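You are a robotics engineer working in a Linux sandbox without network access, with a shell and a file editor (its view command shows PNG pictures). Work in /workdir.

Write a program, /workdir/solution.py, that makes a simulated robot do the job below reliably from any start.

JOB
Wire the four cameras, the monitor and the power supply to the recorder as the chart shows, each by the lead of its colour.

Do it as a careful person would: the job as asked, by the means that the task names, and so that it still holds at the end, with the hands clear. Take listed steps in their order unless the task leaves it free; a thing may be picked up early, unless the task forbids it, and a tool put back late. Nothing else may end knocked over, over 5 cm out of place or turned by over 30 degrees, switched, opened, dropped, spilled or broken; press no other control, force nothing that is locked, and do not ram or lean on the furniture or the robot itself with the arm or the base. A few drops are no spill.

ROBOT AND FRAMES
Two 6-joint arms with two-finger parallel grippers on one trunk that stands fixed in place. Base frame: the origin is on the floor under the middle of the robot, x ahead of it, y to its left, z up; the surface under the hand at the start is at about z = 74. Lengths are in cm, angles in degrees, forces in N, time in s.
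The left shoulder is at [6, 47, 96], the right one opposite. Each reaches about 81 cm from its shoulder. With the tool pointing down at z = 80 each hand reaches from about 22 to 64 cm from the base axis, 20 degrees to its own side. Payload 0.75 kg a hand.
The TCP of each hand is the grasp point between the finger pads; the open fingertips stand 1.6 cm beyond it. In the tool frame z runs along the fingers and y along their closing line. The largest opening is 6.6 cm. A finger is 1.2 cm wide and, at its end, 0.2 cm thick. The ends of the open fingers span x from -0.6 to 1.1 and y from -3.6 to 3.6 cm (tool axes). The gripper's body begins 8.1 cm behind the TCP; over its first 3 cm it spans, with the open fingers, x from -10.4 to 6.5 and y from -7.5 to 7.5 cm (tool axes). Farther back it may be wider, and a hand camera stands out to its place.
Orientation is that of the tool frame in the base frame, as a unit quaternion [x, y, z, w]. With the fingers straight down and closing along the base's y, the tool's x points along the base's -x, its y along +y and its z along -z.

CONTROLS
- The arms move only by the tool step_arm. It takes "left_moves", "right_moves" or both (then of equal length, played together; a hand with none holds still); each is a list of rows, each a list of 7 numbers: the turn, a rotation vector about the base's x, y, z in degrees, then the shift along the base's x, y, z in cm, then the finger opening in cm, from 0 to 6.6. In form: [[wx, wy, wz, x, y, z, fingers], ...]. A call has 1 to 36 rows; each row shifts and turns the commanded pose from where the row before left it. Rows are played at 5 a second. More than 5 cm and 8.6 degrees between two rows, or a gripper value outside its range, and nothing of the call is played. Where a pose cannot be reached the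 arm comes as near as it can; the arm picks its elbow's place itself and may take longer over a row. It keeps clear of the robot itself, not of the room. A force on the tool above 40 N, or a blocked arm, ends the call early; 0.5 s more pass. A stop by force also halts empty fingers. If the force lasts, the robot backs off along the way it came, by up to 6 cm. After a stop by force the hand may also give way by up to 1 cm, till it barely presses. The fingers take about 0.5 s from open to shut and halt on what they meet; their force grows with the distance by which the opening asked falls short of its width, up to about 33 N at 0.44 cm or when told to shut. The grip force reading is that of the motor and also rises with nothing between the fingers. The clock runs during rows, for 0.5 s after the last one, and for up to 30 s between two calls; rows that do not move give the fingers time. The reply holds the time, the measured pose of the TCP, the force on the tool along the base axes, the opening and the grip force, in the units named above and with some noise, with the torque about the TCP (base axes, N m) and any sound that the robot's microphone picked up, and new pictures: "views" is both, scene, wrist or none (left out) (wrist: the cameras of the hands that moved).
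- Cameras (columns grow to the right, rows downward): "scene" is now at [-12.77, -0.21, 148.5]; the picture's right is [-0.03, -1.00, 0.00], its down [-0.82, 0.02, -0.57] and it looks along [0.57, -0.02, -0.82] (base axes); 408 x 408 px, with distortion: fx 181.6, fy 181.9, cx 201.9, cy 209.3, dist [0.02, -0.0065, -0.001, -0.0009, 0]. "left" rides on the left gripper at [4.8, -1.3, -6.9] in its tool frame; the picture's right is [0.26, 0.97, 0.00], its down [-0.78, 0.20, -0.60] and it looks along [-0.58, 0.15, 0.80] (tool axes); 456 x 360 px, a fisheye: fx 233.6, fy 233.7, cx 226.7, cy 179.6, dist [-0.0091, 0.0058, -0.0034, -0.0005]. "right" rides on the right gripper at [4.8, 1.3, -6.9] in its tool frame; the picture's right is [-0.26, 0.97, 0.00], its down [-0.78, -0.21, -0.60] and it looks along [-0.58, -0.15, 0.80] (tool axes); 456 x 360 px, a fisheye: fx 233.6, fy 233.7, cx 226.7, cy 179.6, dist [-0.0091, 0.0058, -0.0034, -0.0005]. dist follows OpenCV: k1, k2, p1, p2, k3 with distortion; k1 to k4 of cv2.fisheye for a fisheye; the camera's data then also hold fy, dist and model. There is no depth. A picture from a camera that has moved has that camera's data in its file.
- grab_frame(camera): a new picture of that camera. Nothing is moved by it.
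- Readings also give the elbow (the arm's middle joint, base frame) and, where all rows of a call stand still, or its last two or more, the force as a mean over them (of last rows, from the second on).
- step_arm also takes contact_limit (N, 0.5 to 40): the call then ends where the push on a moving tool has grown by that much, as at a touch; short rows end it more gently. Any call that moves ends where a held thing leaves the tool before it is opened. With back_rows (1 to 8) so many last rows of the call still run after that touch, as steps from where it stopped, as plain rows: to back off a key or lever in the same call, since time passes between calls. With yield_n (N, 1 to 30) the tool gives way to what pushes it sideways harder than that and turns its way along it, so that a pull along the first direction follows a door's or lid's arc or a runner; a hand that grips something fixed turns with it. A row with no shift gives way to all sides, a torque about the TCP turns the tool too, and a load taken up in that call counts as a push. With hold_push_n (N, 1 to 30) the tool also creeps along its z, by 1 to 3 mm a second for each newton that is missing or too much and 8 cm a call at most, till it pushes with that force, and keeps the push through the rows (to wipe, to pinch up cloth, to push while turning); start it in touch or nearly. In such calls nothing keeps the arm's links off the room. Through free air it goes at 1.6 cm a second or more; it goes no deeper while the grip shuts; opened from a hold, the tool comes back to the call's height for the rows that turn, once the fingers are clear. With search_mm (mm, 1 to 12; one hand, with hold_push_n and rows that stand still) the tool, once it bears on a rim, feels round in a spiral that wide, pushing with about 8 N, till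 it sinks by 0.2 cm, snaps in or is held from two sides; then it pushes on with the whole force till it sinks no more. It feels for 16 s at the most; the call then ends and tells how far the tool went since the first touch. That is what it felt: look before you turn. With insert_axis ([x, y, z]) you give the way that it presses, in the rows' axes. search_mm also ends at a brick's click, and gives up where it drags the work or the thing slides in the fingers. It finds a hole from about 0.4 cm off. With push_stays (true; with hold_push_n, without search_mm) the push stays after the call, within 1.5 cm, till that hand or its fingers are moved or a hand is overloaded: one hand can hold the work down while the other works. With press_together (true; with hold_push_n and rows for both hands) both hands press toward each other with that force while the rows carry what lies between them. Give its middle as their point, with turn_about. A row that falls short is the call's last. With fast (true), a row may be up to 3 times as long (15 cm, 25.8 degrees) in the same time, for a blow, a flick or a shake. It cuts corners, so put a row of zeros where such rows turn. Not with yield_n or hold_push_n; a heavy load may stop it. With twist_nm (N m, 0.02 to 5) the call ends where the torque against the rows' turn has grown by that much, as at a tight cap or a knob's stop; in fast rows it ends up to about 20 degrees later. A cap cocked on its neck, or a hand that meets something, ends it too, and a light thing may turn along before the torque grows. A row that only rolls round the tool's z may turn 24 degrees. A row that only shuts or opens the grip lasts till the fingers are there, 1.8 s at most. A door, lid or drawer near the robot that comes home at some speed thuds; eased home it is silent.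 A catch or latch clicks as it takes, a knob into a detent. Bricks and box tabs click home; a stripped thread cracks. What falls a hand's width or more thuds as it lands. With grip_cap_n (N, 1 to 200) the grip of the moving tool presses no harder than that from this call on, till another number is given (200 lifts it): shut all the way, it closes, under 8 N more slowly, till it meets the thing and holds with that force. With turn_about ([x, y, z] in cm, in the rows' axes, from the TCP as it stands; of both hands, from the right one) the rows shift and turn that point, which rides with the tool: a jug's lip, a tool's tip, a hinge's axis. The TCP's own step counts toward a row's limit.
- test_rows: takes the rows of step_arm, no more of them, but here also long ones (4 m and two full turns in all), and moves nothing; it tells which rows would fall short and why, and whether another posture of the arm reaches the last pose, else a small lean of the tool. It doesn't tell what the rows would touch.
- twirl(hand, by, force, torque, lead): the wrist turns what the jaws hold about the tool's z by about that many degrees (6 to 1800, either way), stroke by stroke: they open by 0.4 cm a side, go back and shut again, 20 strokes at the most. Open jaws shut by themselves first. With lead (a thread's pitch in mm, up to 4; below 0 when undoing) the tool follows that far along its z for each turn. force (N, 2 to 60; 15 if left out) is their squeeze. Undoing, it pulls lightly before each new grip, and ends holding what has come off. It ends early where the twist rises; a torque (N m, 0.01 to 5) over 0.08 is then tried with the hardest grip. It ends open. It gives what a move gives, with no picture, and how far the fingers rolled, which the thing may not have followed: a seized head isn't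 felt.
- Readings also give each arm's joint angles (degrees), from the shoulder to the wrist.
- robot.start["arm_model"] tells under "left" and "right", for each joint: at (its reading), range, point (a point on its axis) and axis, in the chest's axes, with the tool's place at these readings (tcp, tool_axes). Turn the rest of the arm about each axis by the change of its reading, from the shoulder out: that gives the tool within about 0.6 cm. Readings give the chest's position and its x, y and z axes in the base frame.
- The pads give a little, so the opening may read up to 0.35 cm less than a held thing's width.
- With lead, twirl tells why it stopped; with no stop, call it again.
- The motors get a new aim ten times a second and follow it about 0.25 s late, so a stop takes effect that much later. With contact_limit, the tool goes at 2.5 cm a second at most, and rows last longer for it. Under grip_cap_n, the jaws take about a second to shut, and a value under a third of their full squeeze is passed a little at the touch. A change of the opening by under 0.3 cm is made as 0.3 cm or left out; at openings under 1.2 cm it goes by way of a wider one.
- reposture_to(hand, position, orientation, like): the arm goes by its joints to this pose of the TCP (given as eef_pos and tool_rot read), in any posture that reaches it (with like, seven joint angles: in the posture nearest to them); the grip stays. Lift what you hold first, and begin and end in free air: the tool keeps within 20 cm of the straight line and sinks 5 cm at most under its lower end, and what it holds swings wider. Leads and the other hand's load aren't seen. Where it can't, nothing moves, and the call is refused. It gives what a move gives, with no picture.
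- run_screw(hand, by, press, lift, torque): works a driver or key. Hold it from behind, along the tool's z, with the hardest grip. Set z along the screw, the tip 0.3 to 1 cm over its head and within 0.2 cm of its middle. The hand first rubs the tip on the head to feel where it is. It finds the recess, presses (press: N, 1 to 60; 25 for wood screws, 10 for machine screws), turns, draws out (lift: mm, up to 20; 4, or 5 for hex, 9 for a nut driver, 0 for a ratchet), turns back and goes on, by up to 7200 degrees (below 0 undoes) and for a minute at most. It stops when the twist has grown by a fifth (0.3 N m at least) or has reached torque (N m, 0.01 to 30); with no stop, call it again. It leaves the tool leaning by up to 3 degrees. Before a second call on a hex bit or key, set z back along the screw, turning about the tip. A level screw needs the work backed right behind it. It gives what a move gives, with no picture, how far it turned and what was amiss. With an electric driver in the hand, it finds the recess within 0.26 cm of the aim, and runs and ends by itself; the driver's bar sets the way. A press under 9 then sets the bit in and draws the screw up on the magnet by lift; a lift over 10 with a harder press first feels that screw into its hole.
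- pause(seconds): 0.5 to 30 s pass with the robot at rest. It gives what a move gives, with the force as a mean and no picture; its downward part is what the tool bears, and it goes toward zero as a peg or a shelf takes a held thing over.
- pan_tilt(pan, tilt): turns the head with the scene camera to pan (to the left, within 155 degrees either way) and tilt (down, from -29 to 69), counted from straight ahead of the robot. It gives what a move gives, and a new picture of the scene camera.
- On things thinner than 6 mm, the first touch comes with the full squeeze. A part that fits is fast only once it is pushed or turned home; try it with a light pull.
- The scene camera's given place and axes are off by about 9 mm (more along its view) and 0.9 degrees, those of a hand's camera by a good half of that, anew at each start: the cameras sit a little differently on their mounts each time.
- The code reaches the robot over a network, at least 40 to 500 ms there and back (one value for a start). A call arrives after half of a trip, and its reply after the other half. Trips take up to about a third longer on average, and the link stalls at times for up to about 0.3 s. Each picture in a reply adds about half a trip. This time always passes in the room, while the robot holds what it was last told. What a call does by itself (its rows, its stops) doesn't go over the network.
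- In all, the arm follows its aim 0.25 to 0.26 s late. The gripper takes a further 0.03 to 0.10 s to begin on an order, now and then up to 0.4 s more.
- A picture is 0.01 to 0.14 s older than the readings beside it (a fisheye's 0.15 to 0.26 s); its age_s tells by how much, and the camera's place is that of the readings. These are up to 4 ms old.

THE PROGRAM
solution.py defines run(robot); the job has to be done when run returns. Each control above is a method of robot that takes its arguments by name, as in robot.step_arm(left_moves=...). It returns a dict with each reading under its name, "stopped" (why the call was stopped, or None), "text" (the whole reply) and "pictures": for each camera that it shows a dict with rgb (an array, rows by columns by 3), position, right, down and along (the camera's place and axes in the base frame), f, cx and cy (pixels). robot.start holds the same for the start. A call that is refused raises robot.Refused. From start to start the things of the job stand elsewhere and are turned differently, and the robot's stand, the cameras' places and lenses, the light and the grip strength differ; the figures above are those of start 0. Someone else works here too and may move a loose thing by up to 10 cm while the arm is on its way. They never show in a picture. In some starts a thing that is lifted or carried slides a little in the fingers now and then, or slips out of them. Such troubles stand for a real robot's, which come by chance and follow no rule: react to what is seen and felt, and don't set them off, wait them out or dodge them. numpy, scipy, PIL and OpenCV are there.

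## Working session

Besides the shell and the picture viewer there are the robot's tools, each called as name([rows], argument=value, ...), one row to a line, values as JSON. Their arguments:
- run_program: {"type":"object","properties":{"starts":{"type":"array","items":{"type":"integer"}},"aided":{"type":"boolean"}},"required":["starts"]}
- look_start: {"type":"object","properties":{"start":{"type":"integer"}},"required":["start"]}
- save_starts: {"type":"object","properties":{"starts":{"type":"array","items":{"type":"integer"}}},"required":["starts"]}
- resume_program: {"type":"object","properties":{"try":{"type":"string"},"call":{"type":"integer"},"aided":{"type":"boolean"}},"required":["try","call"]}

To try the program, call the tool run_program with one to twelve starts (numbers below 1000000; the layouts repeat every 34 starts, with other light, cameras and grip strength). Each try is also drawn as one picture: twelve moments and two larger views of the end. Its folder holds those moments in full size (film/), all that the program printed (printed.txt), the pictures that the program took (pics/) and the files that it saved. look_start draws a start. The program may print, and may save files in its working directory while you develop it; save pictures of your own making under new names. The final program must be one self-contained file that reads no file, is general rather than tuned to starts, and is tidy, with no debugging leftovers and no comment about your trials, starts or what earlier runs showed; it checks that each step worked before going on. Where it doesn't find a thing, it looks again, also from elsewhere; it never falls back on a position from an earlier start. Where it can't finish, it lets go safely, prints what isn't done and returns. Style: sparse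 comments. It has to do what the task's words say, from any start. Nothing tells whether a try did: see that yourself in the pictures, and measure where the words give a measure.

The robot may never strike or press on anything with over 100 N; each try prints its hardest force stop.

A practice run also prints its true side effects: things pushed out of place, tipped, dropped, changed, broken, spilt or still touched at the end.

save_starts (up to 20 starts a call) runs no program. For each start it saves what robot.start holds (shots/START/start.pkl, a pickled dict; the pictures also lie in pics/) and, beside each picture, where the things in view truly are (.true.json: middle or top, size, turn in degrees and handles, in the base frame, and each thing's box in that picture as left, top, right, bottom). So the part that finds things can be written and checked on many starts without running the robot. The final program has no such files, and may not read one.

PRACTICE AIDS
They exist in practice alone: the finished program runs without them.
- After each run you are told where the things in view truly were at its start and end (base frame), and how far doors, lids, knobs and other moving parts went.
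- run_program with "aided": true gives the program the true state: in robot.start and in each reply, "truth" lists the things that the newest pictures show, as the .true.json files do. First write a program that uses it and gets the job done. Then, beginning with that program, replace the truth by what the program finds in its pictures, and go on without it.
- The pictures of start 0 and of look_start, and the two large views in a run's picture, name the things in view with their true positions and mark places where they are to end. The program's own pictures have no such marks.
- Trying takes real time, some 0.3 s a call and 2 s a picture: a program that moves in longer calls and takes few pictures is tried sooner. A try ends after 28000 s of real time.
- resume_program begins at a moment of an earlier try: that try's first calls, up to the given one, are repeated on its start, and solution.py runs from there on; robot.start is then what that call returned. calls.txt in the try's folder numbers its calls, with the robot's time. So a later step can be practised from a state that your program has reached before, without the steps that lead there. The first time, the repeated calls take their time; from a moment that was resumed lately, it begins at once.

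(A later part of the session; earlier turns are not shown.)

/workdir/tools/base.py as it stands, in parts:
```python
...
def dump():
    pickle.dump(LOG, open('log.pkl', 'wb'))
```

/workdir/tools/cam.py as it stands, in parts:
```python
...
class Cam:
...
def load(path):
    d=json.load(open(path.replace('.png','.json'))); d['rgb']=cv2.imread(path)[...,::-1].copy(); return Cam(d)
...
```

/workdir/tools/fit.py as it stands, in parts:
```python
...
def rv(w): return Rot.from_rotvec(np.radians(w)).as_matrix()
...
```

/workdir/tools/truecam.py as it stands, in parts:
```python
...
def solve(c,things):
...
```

View /workdir/v/a.png

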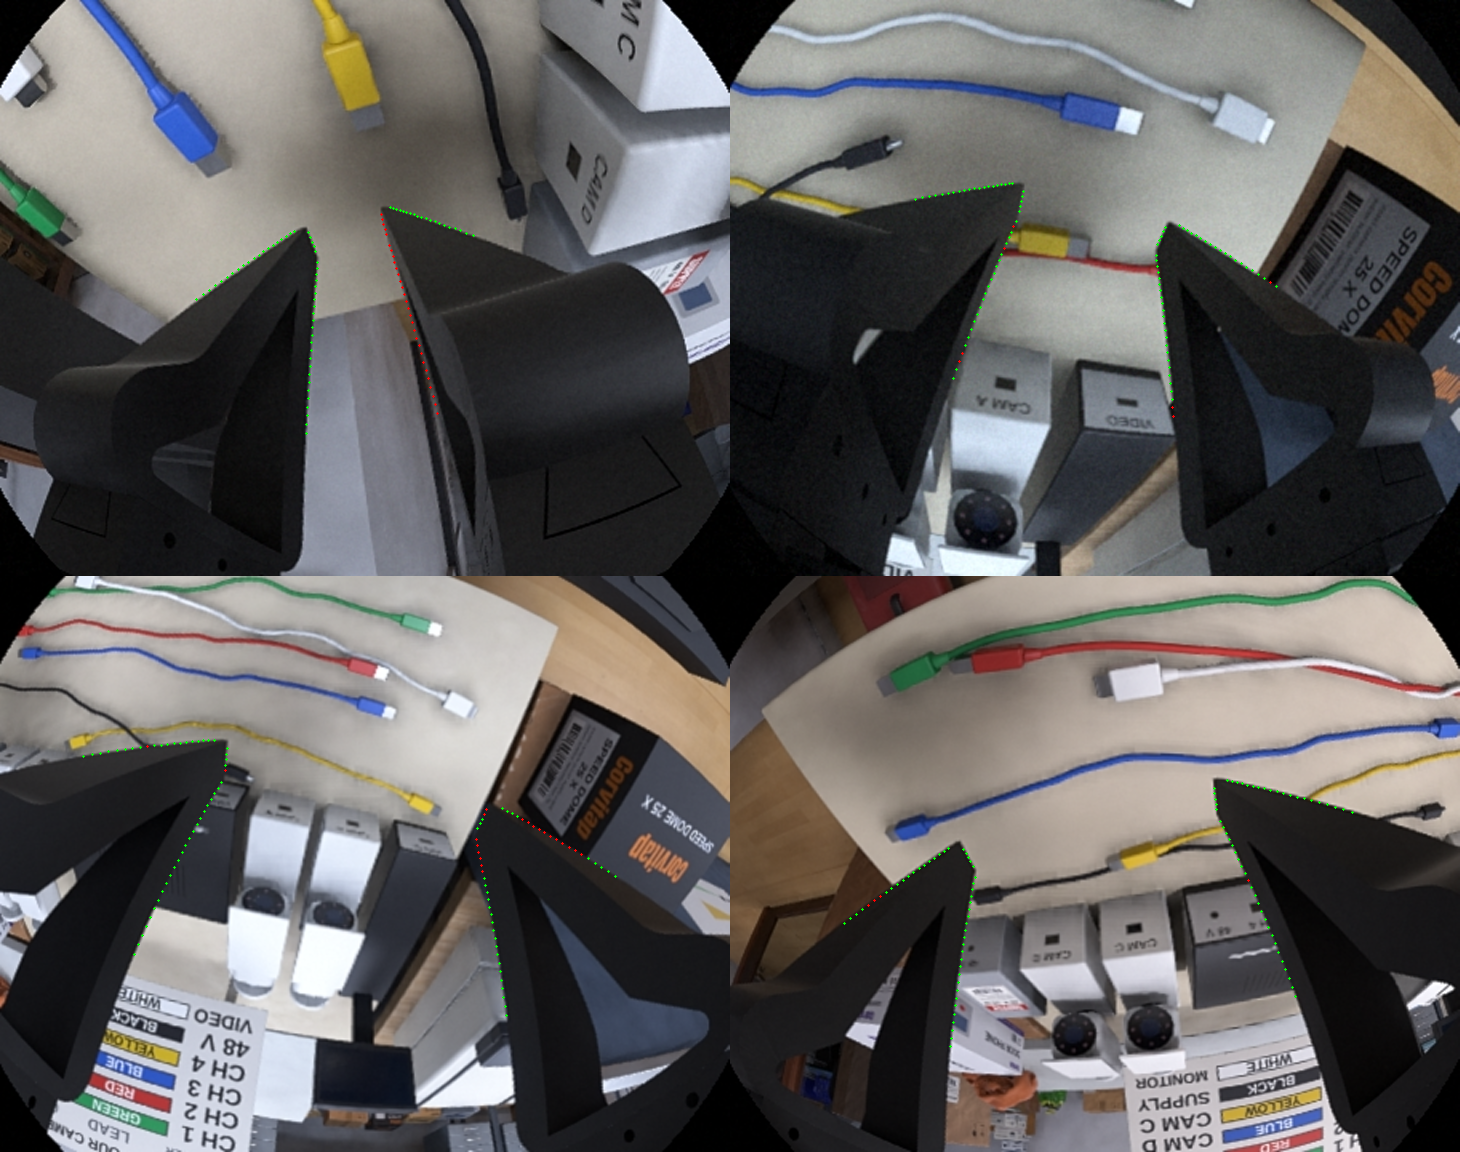

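```bash
cd /workdir
cat > /tmp/h.py <<'E'
import sys; sys.path.insert(0,'tools')
from fit import *
np.set_printoptions(precision=2,suppress=True,linewidth=190)
ROW={0:(50.2,-7),4:(50.2,-7),7:(45.5,-1),31:(50.5,7)}
TRUE={0:(50,-6.5),4:(50,-6.5),7:(45,-1.5),31:(50,13.5)}
q,P=pickle.load(open('/tmp/poses2.pkl','rb')); _,M=pickle.load(open('/tmp/mounts.pkl','rb'))
def fk(am,ang):
    R=np.eye(3); p=np.zeros(3); ax=[]; pt=[]
    for a0,a,P_,A in zip(am['at'],ang,am['point'],am['axis']):
        A=np.array(A); P_=np.array(P_)
        if not A.any(): continue
        ax.append(R@A); pt.append(R@P_+p); r=rv(A/np.linalg.norm(A)*(a-a0)); p=p+R@(P_-r@P_); R=R@r
    t=R@am['tcp']+p
    return t+[0,0,96],R@np.array(am['tool_axes']).T,np.array([np.r_[np.cross(a,t-b)*np.pi/180,a] for a,b in zip(ax,pt)]).T
D=[]
for (st,h,k),(x,H) in P.items():
    if (st,h,k)==(7,'right',9): continue
    L=pickle.load(open(f'runs/006_start{st}/log.pkl','rb')); r=L[k][1]; c=Cam(r['pictures'][h]); tcp=np.array(r[h+'_eef_pos']); Rt=Rot.from_quat(r[h+'_tool_rot']).as_matrix()
    R=rv(x[3:]); Rc=R@c.R; pc=tcp+x[:3]+R@(c.p-tcp)-np.r_[ROW[st],0]+np.r_[TRUE[st],0]
    m=M[st,h]; Rm=rv(m[3:])@Rt.T@c.R; pm=Rt.T@(c.p-tcp)+m[:3]
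    Rtt=Rc@Rm.T; tt=pc-Rtt@pm
    e=np.r_[tt-tcp,Rot.from_matrix(Rtt@Rt.T).as_rotvec(degrees=True)]
    ang=r[h+'_joint angles']; t,R2,J=fk(L[0][1]['arm_model'][h],ang)
    dq=np.linalg.solve(J,e)
    D.append((st,h,k,e,dq,np.delete(ang,2),J))
    if st!=31: print(st,h[0],'%2d'%k,e,'dq',dq,'q',np.delete(ang,2).round(),'fk',np.linalg.norm(t-tcp).round(2))
pickle.dump(D,open('/tmp/dq.pkl','wb'))
E
python3 /tmp/h.py
```

```text
0 l  3 [-0.02  1.13 -0.34  0.46  2.42  0.75] dq [-2.02 -0.46  0.38  4.88 -1.21 -5.72] q [ 48.  16. 131. -72.  26. 112.] fk 0.03
0 l  4 [-0.    1.25 -1.34  2.18 -1.33  2.72] dq [ 0.4   2.39  0.26 -1.41  3.28  3.4 ] q [ 60.  32. 113. -79.  39. 126.] fk 0.03
0 l  5 [-0.02  0.53 -0.15 -1.4   2.19 -0.06] dq [-1.97 -0.34  0.29  5.68 -0.77 -6.37] q [ 42.  18. 120. -27.  30.  64.] fk 0.02
0 l  6 [-0.01  0.5  -0.19 -1.31  3.94 -1.67] dq [-1.85 -0.9   1.11  5.45 -1.2  -5.89] q [ 60.  43.  73. -21.  55.  71.] fk 0.01
0 l  8 [ 0.45  0.65  0.09 -1.18  1.    0.13] dq [-2.32 -0.35  0.2   8.32 -0.54 -9.42] q [ 42.  13. 129. -14.  16.  25.] fk 0.02
0 l  9 [-0.23 -0.14  0.04 -3.4   2.32 -0.85] dq [-1.89 -0.65  0.78  5.08 -1.1  -5.9 ] q [ 46.  10. 119.  -1.  52.  47.] fk 0.09
0 l 12 [-0.33 -0.18  0.   -2.47  3.13 -1.04] dq [-1.9  -0.38  0.11  5.28 -0.49 -5.84] q [ 53.   0. 123.  -8.  52.  57.] fk 0.03
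0 l 13 [ 0.73  0.21  0.39 -2.88 -0.34  0.01] dq [-2.38 -0.02 -0.08  5.48  0.27 -6.61] q [ 27.   9. 127.  28.  34. -65.] fk 0.04
0 r  2 [-1.44  1.49 -0.07  2.64  0.96  2.4 ] dq [ 2.21 -1.55  1.54  1.9  -2.37 -0.43] q [ 34.  -3. 146. -70.  20.  98.] fk 0.02
0 r  3 [-1.81  1.39 -0.29  2.35  2.15  2.1 ] dq [ 2.08 -0.99  1.33  2.01 -2.75 -0.37] q [ 46.  14. 134. -76.  25. 114.] fk 0.02
0 r  4 [-2.09  1.16 -1.54  1.48 -1.06  2.32] dq [ 3.36  1.85  2.19 -6.86 -0.05  9.67] q [ 59.  30. 118. -83.  38. 130.] fk 0.05
0 r  5 [-0.8   1.41  0.18  3.15 -0.8   1.68] dq [ 1.14 -0.81  1.34  0.18 -3.73  0.65] q [ 59.  41.  78. -22.  53.  72.] fk 0.04
0 r  6 [-0.86  1.39 -0.05  2.25 -4.    0.87] dq [ 2.97 -1.22  3.55 -7.56 -5.65  9.97] q [ 33.  13. 127. -24.  25.  54.] fk 0.03
0 r  7 [-0.94  1.52 -0.2   3.06  0.16  1.82] dq [ 1.58 -0.56  0.86  0.88 -3.07  0.45] q [ 53.  20. 116. -37.  46. 109.] fk 0.04
0 r  8 [-0.71  1.34  0.55  3.08 -1.71  1.17] dq [ 1.74 -1.14  1.54 -1.41 -3.71  2.63] q [ 42.  14. 128. -19.  15.  30.] fk 0.05
0 r  9 [-0.17  1.16  0.01  2.56 -2.46  0.51] dq [ 1.55 -0.82  1.15 -0.07 -3.86  1.15] q [ 46.  10. 119.  -1.  52.  47.] fk 0.03
0 r 12 [-0.31  1.35  0.19  2.95 -1.76  0.77] dq [ 1.66 -0.66  0.59  0.07 -3.24  1.23] q [ 53.   1. 122.  -8.  52.  57.] fk 0.05
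0 r 13 [ 0.18  0.1   0.15  0.35 -3.81 -0.88] dq [ 0.98 -1.5   2.27  0.41 -4.91 -0.08] q [ 27.   9. 127.  28.  34. -66.] fk 0.04
4 l  2 [ 0.06 -0.17 -0.14  0.76  0.73 -2.44] dq [-0.61  0.24 -0.32  1.94 -1.15 -4.77] q [ 35.  -4. 146. -67.  21.  95.] fk 0.04
4 l  3 [-0.31  0.16 -0.35  0.5  -0.48 -3.33] dq [-0.22 -0.14  1.82 -5.69 -1.79  2.6 ] q [ 48.  16. 130. -72.  26. 112.] fk 0.04
4 l  4 [-0.72 -0.16 -1.75  1.72 -7.1  -1.29] dq [  3.44   4.36   2.01 -14.31   5.07  15.4 ] q [ 60.  31. 114. -78.  39. 126.] fk 0.05
4 l  5 [ 0.03 -0.16 -0.08  0.35  0.36 -2.34] dq [-0.16  0.19 -0.23  1.12 -0.28 -3.44] q [ 42.  18. 120. -28.  30.  65.] fk 0.04
4 l  6 [-0.25 -0.18 -0.44  0.52 -1.72 -2.17] dq [ 0.83 -0.04  1.44 -2.33 -1.86  0.31] q [ 60.  42.  73. -21.  55.  71.] fk 0.05
4 l  7 [-0.03 -0.24 -0.06  0.57  1.01 -2.05] dq [-0.    0.24 -0.5   0.9   0.07 -3.01] q [ 52.  22. 115. -36.  47. 107.] fk 0.05
4 l  8 [ 0.1  -0.11 -0.01  0.35 -0.15 -2.27] dq [-0.33  0.17 -0.29  2.6  -0.08 -5.04] q [ 42.  14. 128. -14.  15.  24.] fk 0.02
4 l  9 [ 0.08 -0.13 -0.11 -0.28  0.01 -2.24] dq [-0.05  0.24 -0.08  0.22 -0.4  -2.42] q [ 46.  10. 118.  -1.  52.  47.] fk 0.04
4 l 12 [ 0.1  -0.27 -0.04  0.13  0.19 -2.08] dq [-0.    0.48 -0.53  0.31  0.   -2.28] q [ 53.   1. 123.  -8.  52.  57.] fk 0.03
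4 l 13 [ 0.2   0.01 -0.07  0.13 -0.57 -1.97] dq [-0.24  0.41 -0.42  0.15  0.22 -2.39] q [ 27.   9. 126.  28.  34. -65.] fk 0.03
4 r  2 [-0.18  1.5   0.04 -0.92 -2.74  3.14] dq [  3.82   0.84   0.59 -10.83   1.09  10.63] q [ 35.  -4. 147. -71.  20.  99.] fk 0.02
4 r  3 [-0.56  1.79 -0.74 -0.64 -5.58  3.02] dq [  4.95   2.87   1.42 -19.46   2.85  20.65] q [ 46.  14. 134. -76.  25. 115.] fk 0.06
4 r  4 [-0.6   1.96 -0.62  0.16 -5.67  3.84] dq [  3.47   3.04   0.26 -11.9    2.93  11.31] q [ 58.  30. 117. -83.  37. 130.] fk 0.08
4 r  5 [-0.    1.02  0.03 -1.07 -3.36  1.62] dq [ 1.78  1.14 -1.35 -4.34  0.09  2.34] q [ 59.  40.  79. -22.  53.  71.] fk 0.05
4 r  6 [-0.43  1.32 -0.66 -2.41 -6.13  1.52] dq [  5.4    0.92   2.57 -19.55  -3.74  21.22] q [ 34.  13. 128. -25.  25.  55.] fk 0.05
4 r  7 [ 0.4   1.23  0.23 -0.98 -2.91  2.82] dq [ 2.    0.95 -1.06 -4.29  0.2   2.44] q [ 52.  20. 116. -37.  46. 109.] fk 0.06
4 r  8 [-0.61  1.18 -1.14 -1.12 -5.8   2.63] dq [  4.47   1.85   2.35 -27.67  -5.78  27.21] q [ 42.  14. 129. -18.  15.  30.] fk 0.06
4 r 12 [ 0.6   0.74  0.06 -1.88 -3.19  1.59] dq [ 2.2   1.35 -1.45 -4.72  0.02  3.25] q [ 52.   1. 123.  -8.  52.  57.] fk 0.02
4 r 13 [-0.2   0.37 -0.38 -2.36 -0.71  2.52] dq [ 1.81  0.71 -0.75 -4.15 -0.16  2.35] q [ 27.   9. 126.  29.  34. -66.] fk 0.04
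7 l  2 [ 1.07  1.16 -0.1   1.13  0.53  3.74] dq [-1.95  1.54 -1.88  3.14  2.   -2.25] q [ 34.  -4. 146. -70.  20.  98.] fk 0.05
7 l  3 [ 1.2   1.2  -0.04  1.18 -0.23  3.53] dq [-1.78  0.9  -1.37  2.08  2.06 -1.27] q [ 48.  16. 130. -71.  26. 111.] fk 0.04
7 l  4 [ 1.21  1.14 -0.24  0.4  -4.41  3.6 ] dq [-0.27  2.    0.01 -5.49  4.4   7.59] q [ 60.  31. 114. -79.  39. 127.] fk 0.02
7 l  5 [ 0.54  1.06 -0.35  1.55  2.18  2.99] dq [-1.59  1.21 -1.88  2.78  3.28 -1.8 ] q [ 41.  19. 119. -28.  30.  65.] fk 0.03
7 l  6 [ 0.62  1.12 -0.42  1.72  2.09  2.71] dq [-1.38  1.03 -1.62  1.7   3.19 -0.47] q [ 60.  43.  73. -21.  56.  70.] fk 0.02
7 l  7 [ 0.63  1.14 -0.11  1.71  1.09  3.15] dq [-1.68  0.92 -1.37  1.44  2.68 -0.71] q [ 52.  22. 115. -36.  47. 108.] fk 0.04
7 l  8 [ 0.48  0.9  -0.49  1.37  2.92  2.52] dq [-1.72  1.12 -1.74  4.82  3.58 -3.76] q [ 41.  13. 129. -12.  15.  23.] fk 0.04
7 l  9 [-0.46  1.34 -0.23  0.77  1.05  0.23] dq [-1.1  -1.02  2.06  0.3   0.21 -1.06] q [ 47.  10. 119.  -2.  52.  48.] fk 0.06
7 l 12 [ 0.45  0.76 -0.27  2.14  2.31  2.63] dq [-1.7   1.59 -1.62  0.94  3.17  0.04] q [ 53.   0. 123.  -8.  52.  57.] fk 0.02
7 l 13 [ 0.17  0.2  -0.21 -0.27  3.78  1.3 ] dq [-1.42  1.64 -2.13  0.57  3.99  0.85] q [ 27.   9. 126.  28.  34. -65.] fk 0.04
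7 r  2 [ 0.25 -0.59 -0.4   0.73 -1.41 -2.08] dq [-0.58  0.9   1.05 -8.5  -0.18 10.24] q [ 35.  -4. 146. -70.  21.  99.] fk 0.04
7 r  3 [ 0.51 -0.45 -0.01  0.23  0.07 -2.39] dq [-0.82  0.38 -0.72  1.59  0.68 -0.17] q [ 46.  14. 134. -76.  24. 115.] fk 0.03
7 r  4 [ 0.57 -0.42  0.    0.88 -0.2  -2.05] dq [-0.81  0.25 -0.39  0.21  0.34  1.25] q [ 58.  30. 117. -84.  37. 130.] fk 0.05
7 r  5 [ 0.34 -0.45 -0.19 -0.27  0.92 -2.35] dq [-0.67  0.57 -0.91  0.85  1.41  0.87] q [ 59.  41.  78. -22.  53.  71.] fk 0.07
7 r  7 [ 0.35 -0.47 -0.05 -0.41  0.11 -2.41] dq [-0.72  0.54 -0.76  0.47  1.27  0.92] q [ 52.  20. 116. -37.  46. 109.] fk 0.05
7 r  8 [-0.11 -0.69 -0.9   0.5  -2.78 -1.1 ] dq [  0.37   0.51   3.14 -14.77  -4.98  15.55] q [ 43.  14. 129. -20.  15.  31.] fk 0.05
7 r 12 [ 0.35 -0.29 -0.11 -0.9   1.07 -2.53] dq [-0.89  1.   -1.13  0.41  1.65  1.22] q [ 53.   1. 123.  -8.  52.  58.] fk 0.01
7 r 13 [ 0.07 -0.11 -0.12  0.14  2.56 -1.68] dq [-0.76  0.92 -1.24  0.15  2.35  1.71] q [ 27.   9. 126.  28.  34. -65.] fk 0.07
```

```bash
cd /workdir; ls; ls tools runs; wc -l tools/*; cat tools/cam.py tools/base.py tools/fit.py
```

```text
pics
runs
shots
solution.py
start0
tools
v
runs:
002_start1
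004_start0
005_start0
006_start0
006_start31
006_start4
006_start7

tools:
base.py
cam.py
fit.py
mont.py
truecam.py
   39 tools/base.py
   41 tools/cam.py
   92 tools/fit.py
   17 tools/mont.py
   29 tools/truecam.py
  218 total
import numpy as np, cv2, json, pickle
from scipy.spatial.transform import Rotation as Rot
class Cam:
    def __init__(s, d):
        s.d=d
        s.rgb=d.get('rgb'); s.p=np.array(d['position'],float)
        M=np.array([d['right'],d['down'],d['along']],float).T
        u,_,vt=np.linalg.svd(M); s.R=u@vt
        s.f=np.array([d['f'],d.get('fy',d['f'])]); s.c=np.array([d['cx'],d['cy']]); s.k=np.array(d['dist'],float); s.fish=d['model']=='fisheye'
    def pix(s,Q):
        Q=np.asarray(Q,float)
        if s.fish:
            r=np.hypot(Q[...,0],Q[...,1])+1e-12; th=np.arctan2(r,Q[...,2]); t2=th*th; k=s.k
            td=th*(1+t2*(k[0]+t2*(k[1]+t2*(k[2]+t2*k[3]))))
            return Q[...,:2]*(td/r)[...,None]*s.f+s.c
        x=Q[...,0]/Q[...,2]; y=Q[...,1]/Q[...,2]; r2=x*x+y*y; k1,k2,p1,p2,k3=s.k
        g=1+r2*(k1+r2*(k2+r2*k3))
        return np.stack([x*g+2*p1*x*y+p2*(r2+2*x*x), y*g+p1*(r2+2*y*y)+2*p2*x*y],-1)*s.f+s.c
    def proj(s,P): return s.pix((np.asarray(P,float)-s.p)@s.R)
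    def dirs(s,uv):
        m=(np.asarray(uv,float)-s.c)/s.f
        if s.fish:
            td=np.hypot(m[...,0],m[...,1])+1e-12; th=td.copy(); k=s.k
            for _ in range(8):
                t2=th*th; th=td/(1+t2*(k[0]+t2*(k[1]+t2*(k[2]+t2*k[3]))))
            return np.concatenate([m*(np.sin(th)/td)[...,None],np.cos(th)[...,None]],-1)
        q=np.concatenate([m,np.ones(m.shape[:-1]+(1,))],-1)
        for _ in range(8):
            q[...,:2]+=m-(s.pix(q)-s.c)/s.f
        return q/np.linalg.norm(q,axis=-1,keepdims=True)
    def ray(s,uv): return s.dirs(uv)@s.R.T
    def hit(s,uv,axis,val):
        d=s.ray(uv); t=(val-s.p[axis])/d[...,axis]
        return s.p+d*t[...,None]
    def warp(s,o,u,v,w,h,img=None):
        g=np.array(o,float)+np.arange(w)[None,:,None]*np.array(u,float)+np.arange(h)[:,None,None]*np.array(v,float)
        uv=s.proj(g).astype(np.float32)
        return cv2.remap(s.rgb if img is None else img,uv[...,0],uv[...,1],cv2.INTER_CUBIC)
def load(path):
    d=json.load(open(path.replace('.png','.json'))); d['rgb']=cv2.imread(path)[...,::-1].copy(); return Cam(d)
def save(p,rgb): cv2.imwrite(p,np.ascontiguousarray(rgb[...,::-1]))
import numpy as np, cv2, pickle
from scipy.spatial.transform import Rotation as Rot

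DOWN = Rot.from_quat([0, 1, 0, 0])
def down(yaw=0, pitch=0, roll=0):
    return Rot.from_euler('z', yaw, degrees=True) * Rot.from_euler('y', -pitch, degrees=True) * Rot.from_euler('x', roll, degrees=True) * DOWN

LOG = []
class Bot:
    def __init__(s, robot):
        s.r = robot; s.last = robot.start
        s.grip = {h: min(6.6, robot.start[h + '_grip_width']) for h in ('left', 'right')}
    def pos(s, h): return np.array(s.last[h + '_eef_pos'])
    def rot(s, h): return Rot.from_quat(s.last[h + '_tool_rot'])
    def note(s, rep, tag=''):
        if 'left_eef_pos' in rep or 'right_eef_pos' in rep:
            d = dict(s.last); d.update(rep); s.last = d
        LOG.append((tag, {k: v for k, v in rep.items()}))
        return rep
    def rows(s, h, rows, tag='', **kw):
        kw.setdefault('views', 'none')
        rep = s.r.step_arm(**{h + '_moves': [[float(x) for x in r] for r in rows]}, **kw)
        s.grip[h] = rows[-1][6]
        return s.note(rep, tag)
    def rel(s, h, d=(0, 0, 0), w=(0, 0, 0), g=None, step=3.0, still=0, **kw):
        d = np.array(d, float); w = np.array(w, float)
        g = s.grip[h] if g is None else g
        n = int(max(1, np.ceil(np.linalg.norm(d) / step), np.ceil(np.linalg.norm(w) / 8)))
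        return s.rows(h, [[*(w / n), *(d / n), g]] * n + [[0] * 6 + [g]] * still, **kw)
    def go(s, h, p, R=None, g=None, **kw):
        w = np.zeros(3) if R is None else (R * s.rot(h).inv()).as_rotvec(degrees=True)
        rep = s.rel(h, np.array(p) - s.pos(h), w, g, **kw)
        e = np.zeros(3) if R is None else (s.rot(h) * R.inv()).as_rotvec(degrees=True)
        print('go', h, np.round(p, 2), 'err', np.round(s.pos(h) - p, 2), np.round(e, 2), 'F', rep[h + '_wrist_force'], rep['stopped'], 't', rep['t'])
        return rep
    def pic(s, cam, tag=''):
        return s.note(s.r.grab_frame(camera=cam), tag)
def dump():
    pickle.dump(LOG, open('log.pkl', 'wb'))
import sys; sys.path.insert(0,'/workdir/tools')
from cam import *
def rv(w): return Rot.from_rotvec(np.radians(w)).as_matrix()
def seg(a,b,n,step=0.25,trim=0.12):
    a,b=np.array(a,float),np.array(b,float); L=np.linalg.norm(b-a); k=max(1,int(round((L-2*trim)/step))+1)
    s=(trim+(L-2*trim)*np.linspace(0,1,k))/L if k>1 else np.array([.5])
    return np.c_[a+s[:,None]*(b-a),np.tile((b-a)/L,(k,1)),np.tile(n,(k,1))]
def rect(y,z,w,h,sign,step=0.25,trim=0.15):
    c=lambda i,j:(0,y+i*w/2,z+j*h/2)
    return [seg(c(-1,1),c(1,1),(0,0,sign),step,trim),seg(c(-1,-1),c(1,-1),(0,0,-sign),step,trim),seg(c(1,-1),c(1,1),(0,sign,0),step,trim),seg(c(-1,-1),c(-1,1),(0,-sign,0),step,trim)]
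def ring(y,z,r):
    a=np.arange(10)*np.pi/5; n=np.c_[0*a,np.cos(a),np.sin(a)]
    return [np.c_[[0,y,z]+r*n,np.c_[0*a,-np.sin(a),np.cos(a)],n]]
PAR=dict(pM=32.3,pA=23.9,pB=16.4,pv=9.35,p1=5.4,p2=1.8,p3=-1.8,p4=-5.4,pw=-9.35,pC=-16.4,pD=-23.9,pS=-32.3,z=3.5,rw=1.3,rh=.95,hw=1.54,hh=.58,r=.34,lo=.85,hi=6.0,W=22.9,Mw=6.5,Sw=6.6)
def row_model(q=PAR,ref=PAR):
    E=[]
    for k in 'AB1234CD': E+=rect(q['p'+k],q['z'],q['rw'],q['rh'],1,.25)
    for k in 'Mv': E+=rect(q['p'+k],q['z'],q['hw'],q['hh'],1,.25)
    for k in 'wS': E+=ring(q['p'+k],q['z'],q['r'])
    E+=rect(0,(q['lo']+q['hi'])/2,q['W'],q['hi']-q['lo'],-1,.8,.3)+rect(q['pM'],(q['lo']+q['hi'])/2,q['Mw'],q['hi']-q['lo'],-1,.6,.3)
    E+=[seg((0,-11.5,0),(0,11.5,0),(0,0,-1),.8,.3),seg((0,29,0),(0,35.6,0),(0,0,-1),.6,.3),seg((0,-29,0),(0,-35.6,0),(0,0,-1),.6,.3)]
    for k in 'ABCD': E+=[seg((0,ref['p'+k]-3,6.2),(0,ref['p'+k]+3,6.2),(0,0,1),.8,.4)]
    return np.vstack(E)
def samp(img,uv):
    sh=uv.shape[:-1]; m=uv.reshape(-1,2).astype(np.float32); n=len(m); pad=-n%1024
    m=np.r_[m,np.zeros((pad,2),np.float32)].reshape(-1,1024,2)
    o=cv2.remap(img,m,None,cv2.INTER_LINEAR,borderMode=cv2.BORDER_CONSTANT)
    return o.reshape((-1,)+img.shape[2:])[:n].reshape(sh+img.shape[2:])
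def normals(c,Q):
    uv=c.pix(Q[:,:3]); t=c.pix(Q[:,:3]+.01*Q[:,3:6])-uv; t/=np.linalg.norm(t,axis=1,keepdims=True)+1e-12
    n=t[:,::-1]*[1,-1]; s=np.sign(((c.pix(Q[:,:3]+.01*Q[:,6:9])-uv)*n).sum(1))
    return uv,t,n*s[:,None]
def tf(E,R,p): return np.c_[E[:,:3]@R.T+p,E[:,3:6]@R.T,E[:,6:9]@R.T]
def prep(c):
    c.g=c.rgb.astype(np.float32).mean(2)
    yy,xx=np.mgrid[:c.g.shape[0],:c.g.shape[1]]
    c.ok=((np.hypot(xx-c.c[0],yy-c.c[1])<235)&(xx>2)&(yy>2)&(xx<c.g.shape[1]-3)&(yy<c.g.shape[0]-3)).astype(np.float32)
def coarse(c,f,x0,sd,rng,n=2500):
    uv,t,nn=normals(c,f(x0)); keep=samp(c.ok,uv)>.5
    uv,nn=uv[keep],nn[keep]
    if len(uv)<30: return x0,0
    best=x0[None]; 
    for sig,k in ((3.,1.),(2.,.35),(1.3,.15),(1.,.06)):
        g=cv2.GaussianBlur(np.log(c.g+12),(0,0),sig)
        G=np.dstack([cv2.Sobel(g,cv2.CV_32F,1,0),cv2.Sobel(g,cv2.CV_32F,0,1)])*sig/8
        G=G/np.sqrt((G**2).sum(2,keepdims=True)+.05**2)*c.ok[...,None]
        u0=c.pix(f(best[0])[keep,:3]); J=np.stack([(c.pix(f(best[0]+d)[keep,:3])-u0)/1e-2 for d in np.eye(len(x0))*1e-2])
        X=np.r_[best,best[rng.integers(len(best),size=n)]+rng.normal(size=(n,len(x0)))*sd*k]
        U=u0+np.tensordot(X-best[0],J,1)
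        d=(samp(G,U)*nn).sum(-1); S=(np.maximum(d,0)**3).sum(1)-(((X-x0)/sd)**2).sum(1)*.5
        o=np.argsort(-S)[:30 if k==1 else 10]; best=X[o]
    return best[0],S[o[0]]/len(uv)
def measure(c,Q,r):
    uv,t,n=normals(c,Q); s=np.arange(-r-1.5,r+1.51,.5)
    U=uv[:,None,None]+s[None,:,None,None]*n[:,None,None]+np.array([-1,0,1])[None,None,:,None]*t[:,None,None]
    p=samp(c.g,U).mean(2); ok=samp(c.ok,U).min((1,2))>.9
    d=p[:,3:]+p[:,2:-1]-p[:,1:-2]-p[:,:-3]; lv=(p[:,3:]+p[:,:-3])/2+12; s=s[:-3]+.75
    pk=(d[:,1:-1]>=d[:,2:])&(d[:,1:-1]>d[:,:-2])&(d[:,1:-1]/lv[:,1:-1]>.12)
    sc=np.where(pk,np.minimum(d[:,1:-1]/lv[:,1:-1],.6)*np.exp(-.5*(s[1:-1]/r)**2),0); i=sc.argmax(1)+1; a=np.arange(len(i))
    ok&=sc.max(1)>0
    l,m,h=d[a,i-1],d[a,i],d[a,i+1]; off=s[i]+.25*(l-h)/np.minimum(l-2*m+h,-1e-6)
    return uv+off[:,None]*n,n,ok
def refine(c,f,x,x0,sd,radii=(3,2,1.5,1.5)):
    for r in radii:
        m,n,ok=measure(c,f(x),r)
        for _ in range(3):
            e=((c.pix(f(x)[:,:3])-m)*n).sum(1); J=np.stack([(((c.pix(f(x+d)[:,:3])-m)*n).sum(1)-e)/1e-3 for d in np.eye(len(x))*1e-3],1)
            w=ok/(1+(e/(.25*r))**2)/.5**2
            H=J.T@(J*w[:,None])+np.diag(1/sd**2); x=x-np.linalg.solve(H,J.T@(w*e)+(x-x0)/sd**2)
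    return x,H,(m,n,ok&(abs(e)<1),e)
def draw(c,Q,ok=None,s=2):
    im=cv2.resize(c.rgb,None,fx=s,fy=s,interpolation=cv2.INTER_CUBIC)
    for i,u in enumerate((c.pix(Q[:,:3])+.5)*s-.5):
        if abs(u).max()<3000: cv2.circle(im,(int(round(u[0])),int(round(u[1]))),1 if s>1.5 else 0,(0,255,0) if ok is None or ok[i] else (255,0,0),-1)
    return im
PAR.update(cx=30.,cz=14.8,ct=27.,cp=3.7,cw=15.3,ch=2.5,cy=-.4,tw=38.5,tf=-28.,rd=16.,top=6.2,ctop=6.2,cb=-6.,cW=20.)
_rm=row_model
def row_model(q=PAR,ref=PAR):
    E=[_rm(q,ref)]
    n=len(E[0]); E[0][n-28:,2]=q['ctop']
    t=np.radians(q['ct']); R=np.array([[np.cos(t),0,np.sin(t)],[0,1,0],[-np.sin(t),0,np.cos(t)]])
    def S(a,b,n,k): 
        a,b=np.array(a,float),np.array(b,float); s=np.linspace(.06,.94,k) if k>1 else np.array([.5])
        return np.c_[a+s[:,None]*(b-a),np.tile((b-a)/np.linalg.norm(b-a),(k,1)),np.tile(n,(k,1))]
    C=[]
    for i in range(5):
        z=i*q['cp']; y0,y1=q['cy']-q['cw']/2,q['cy']+q['cw']/2; h=q['ch']/2
        C+=[S((0,y0,z+h),(0,y1,z+h),(0,0,1),6),S((0,y0,z-h),(0,y1,z-h),(0,0,-1),6),S((0,y1,z-h*.4),(0,y1,z+h*.4),(0,1,0),2),S((0,y0,z-h*.4),(0,y0,z+h*.4),(0,-1,0),2)]
    E.append(tf(np.vstack(C),R,[q['cx'],0,q['cz']]))
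    E+=[S((-28,q['tw'],0),(0,q['tw'],0),(0,-1,0),16),S((-28,-q['tw'],0),(0,-q['tw'],0),(0,1,0),16),S((q['tf'],-38,0),(q['tf'],38,0),(1,0,0),36)]
    E+=[S((q['rd'],-11,q['top']),(q['rd'],11,q['top']),(1,0,0),12)]
    return np.vstack(E)
```

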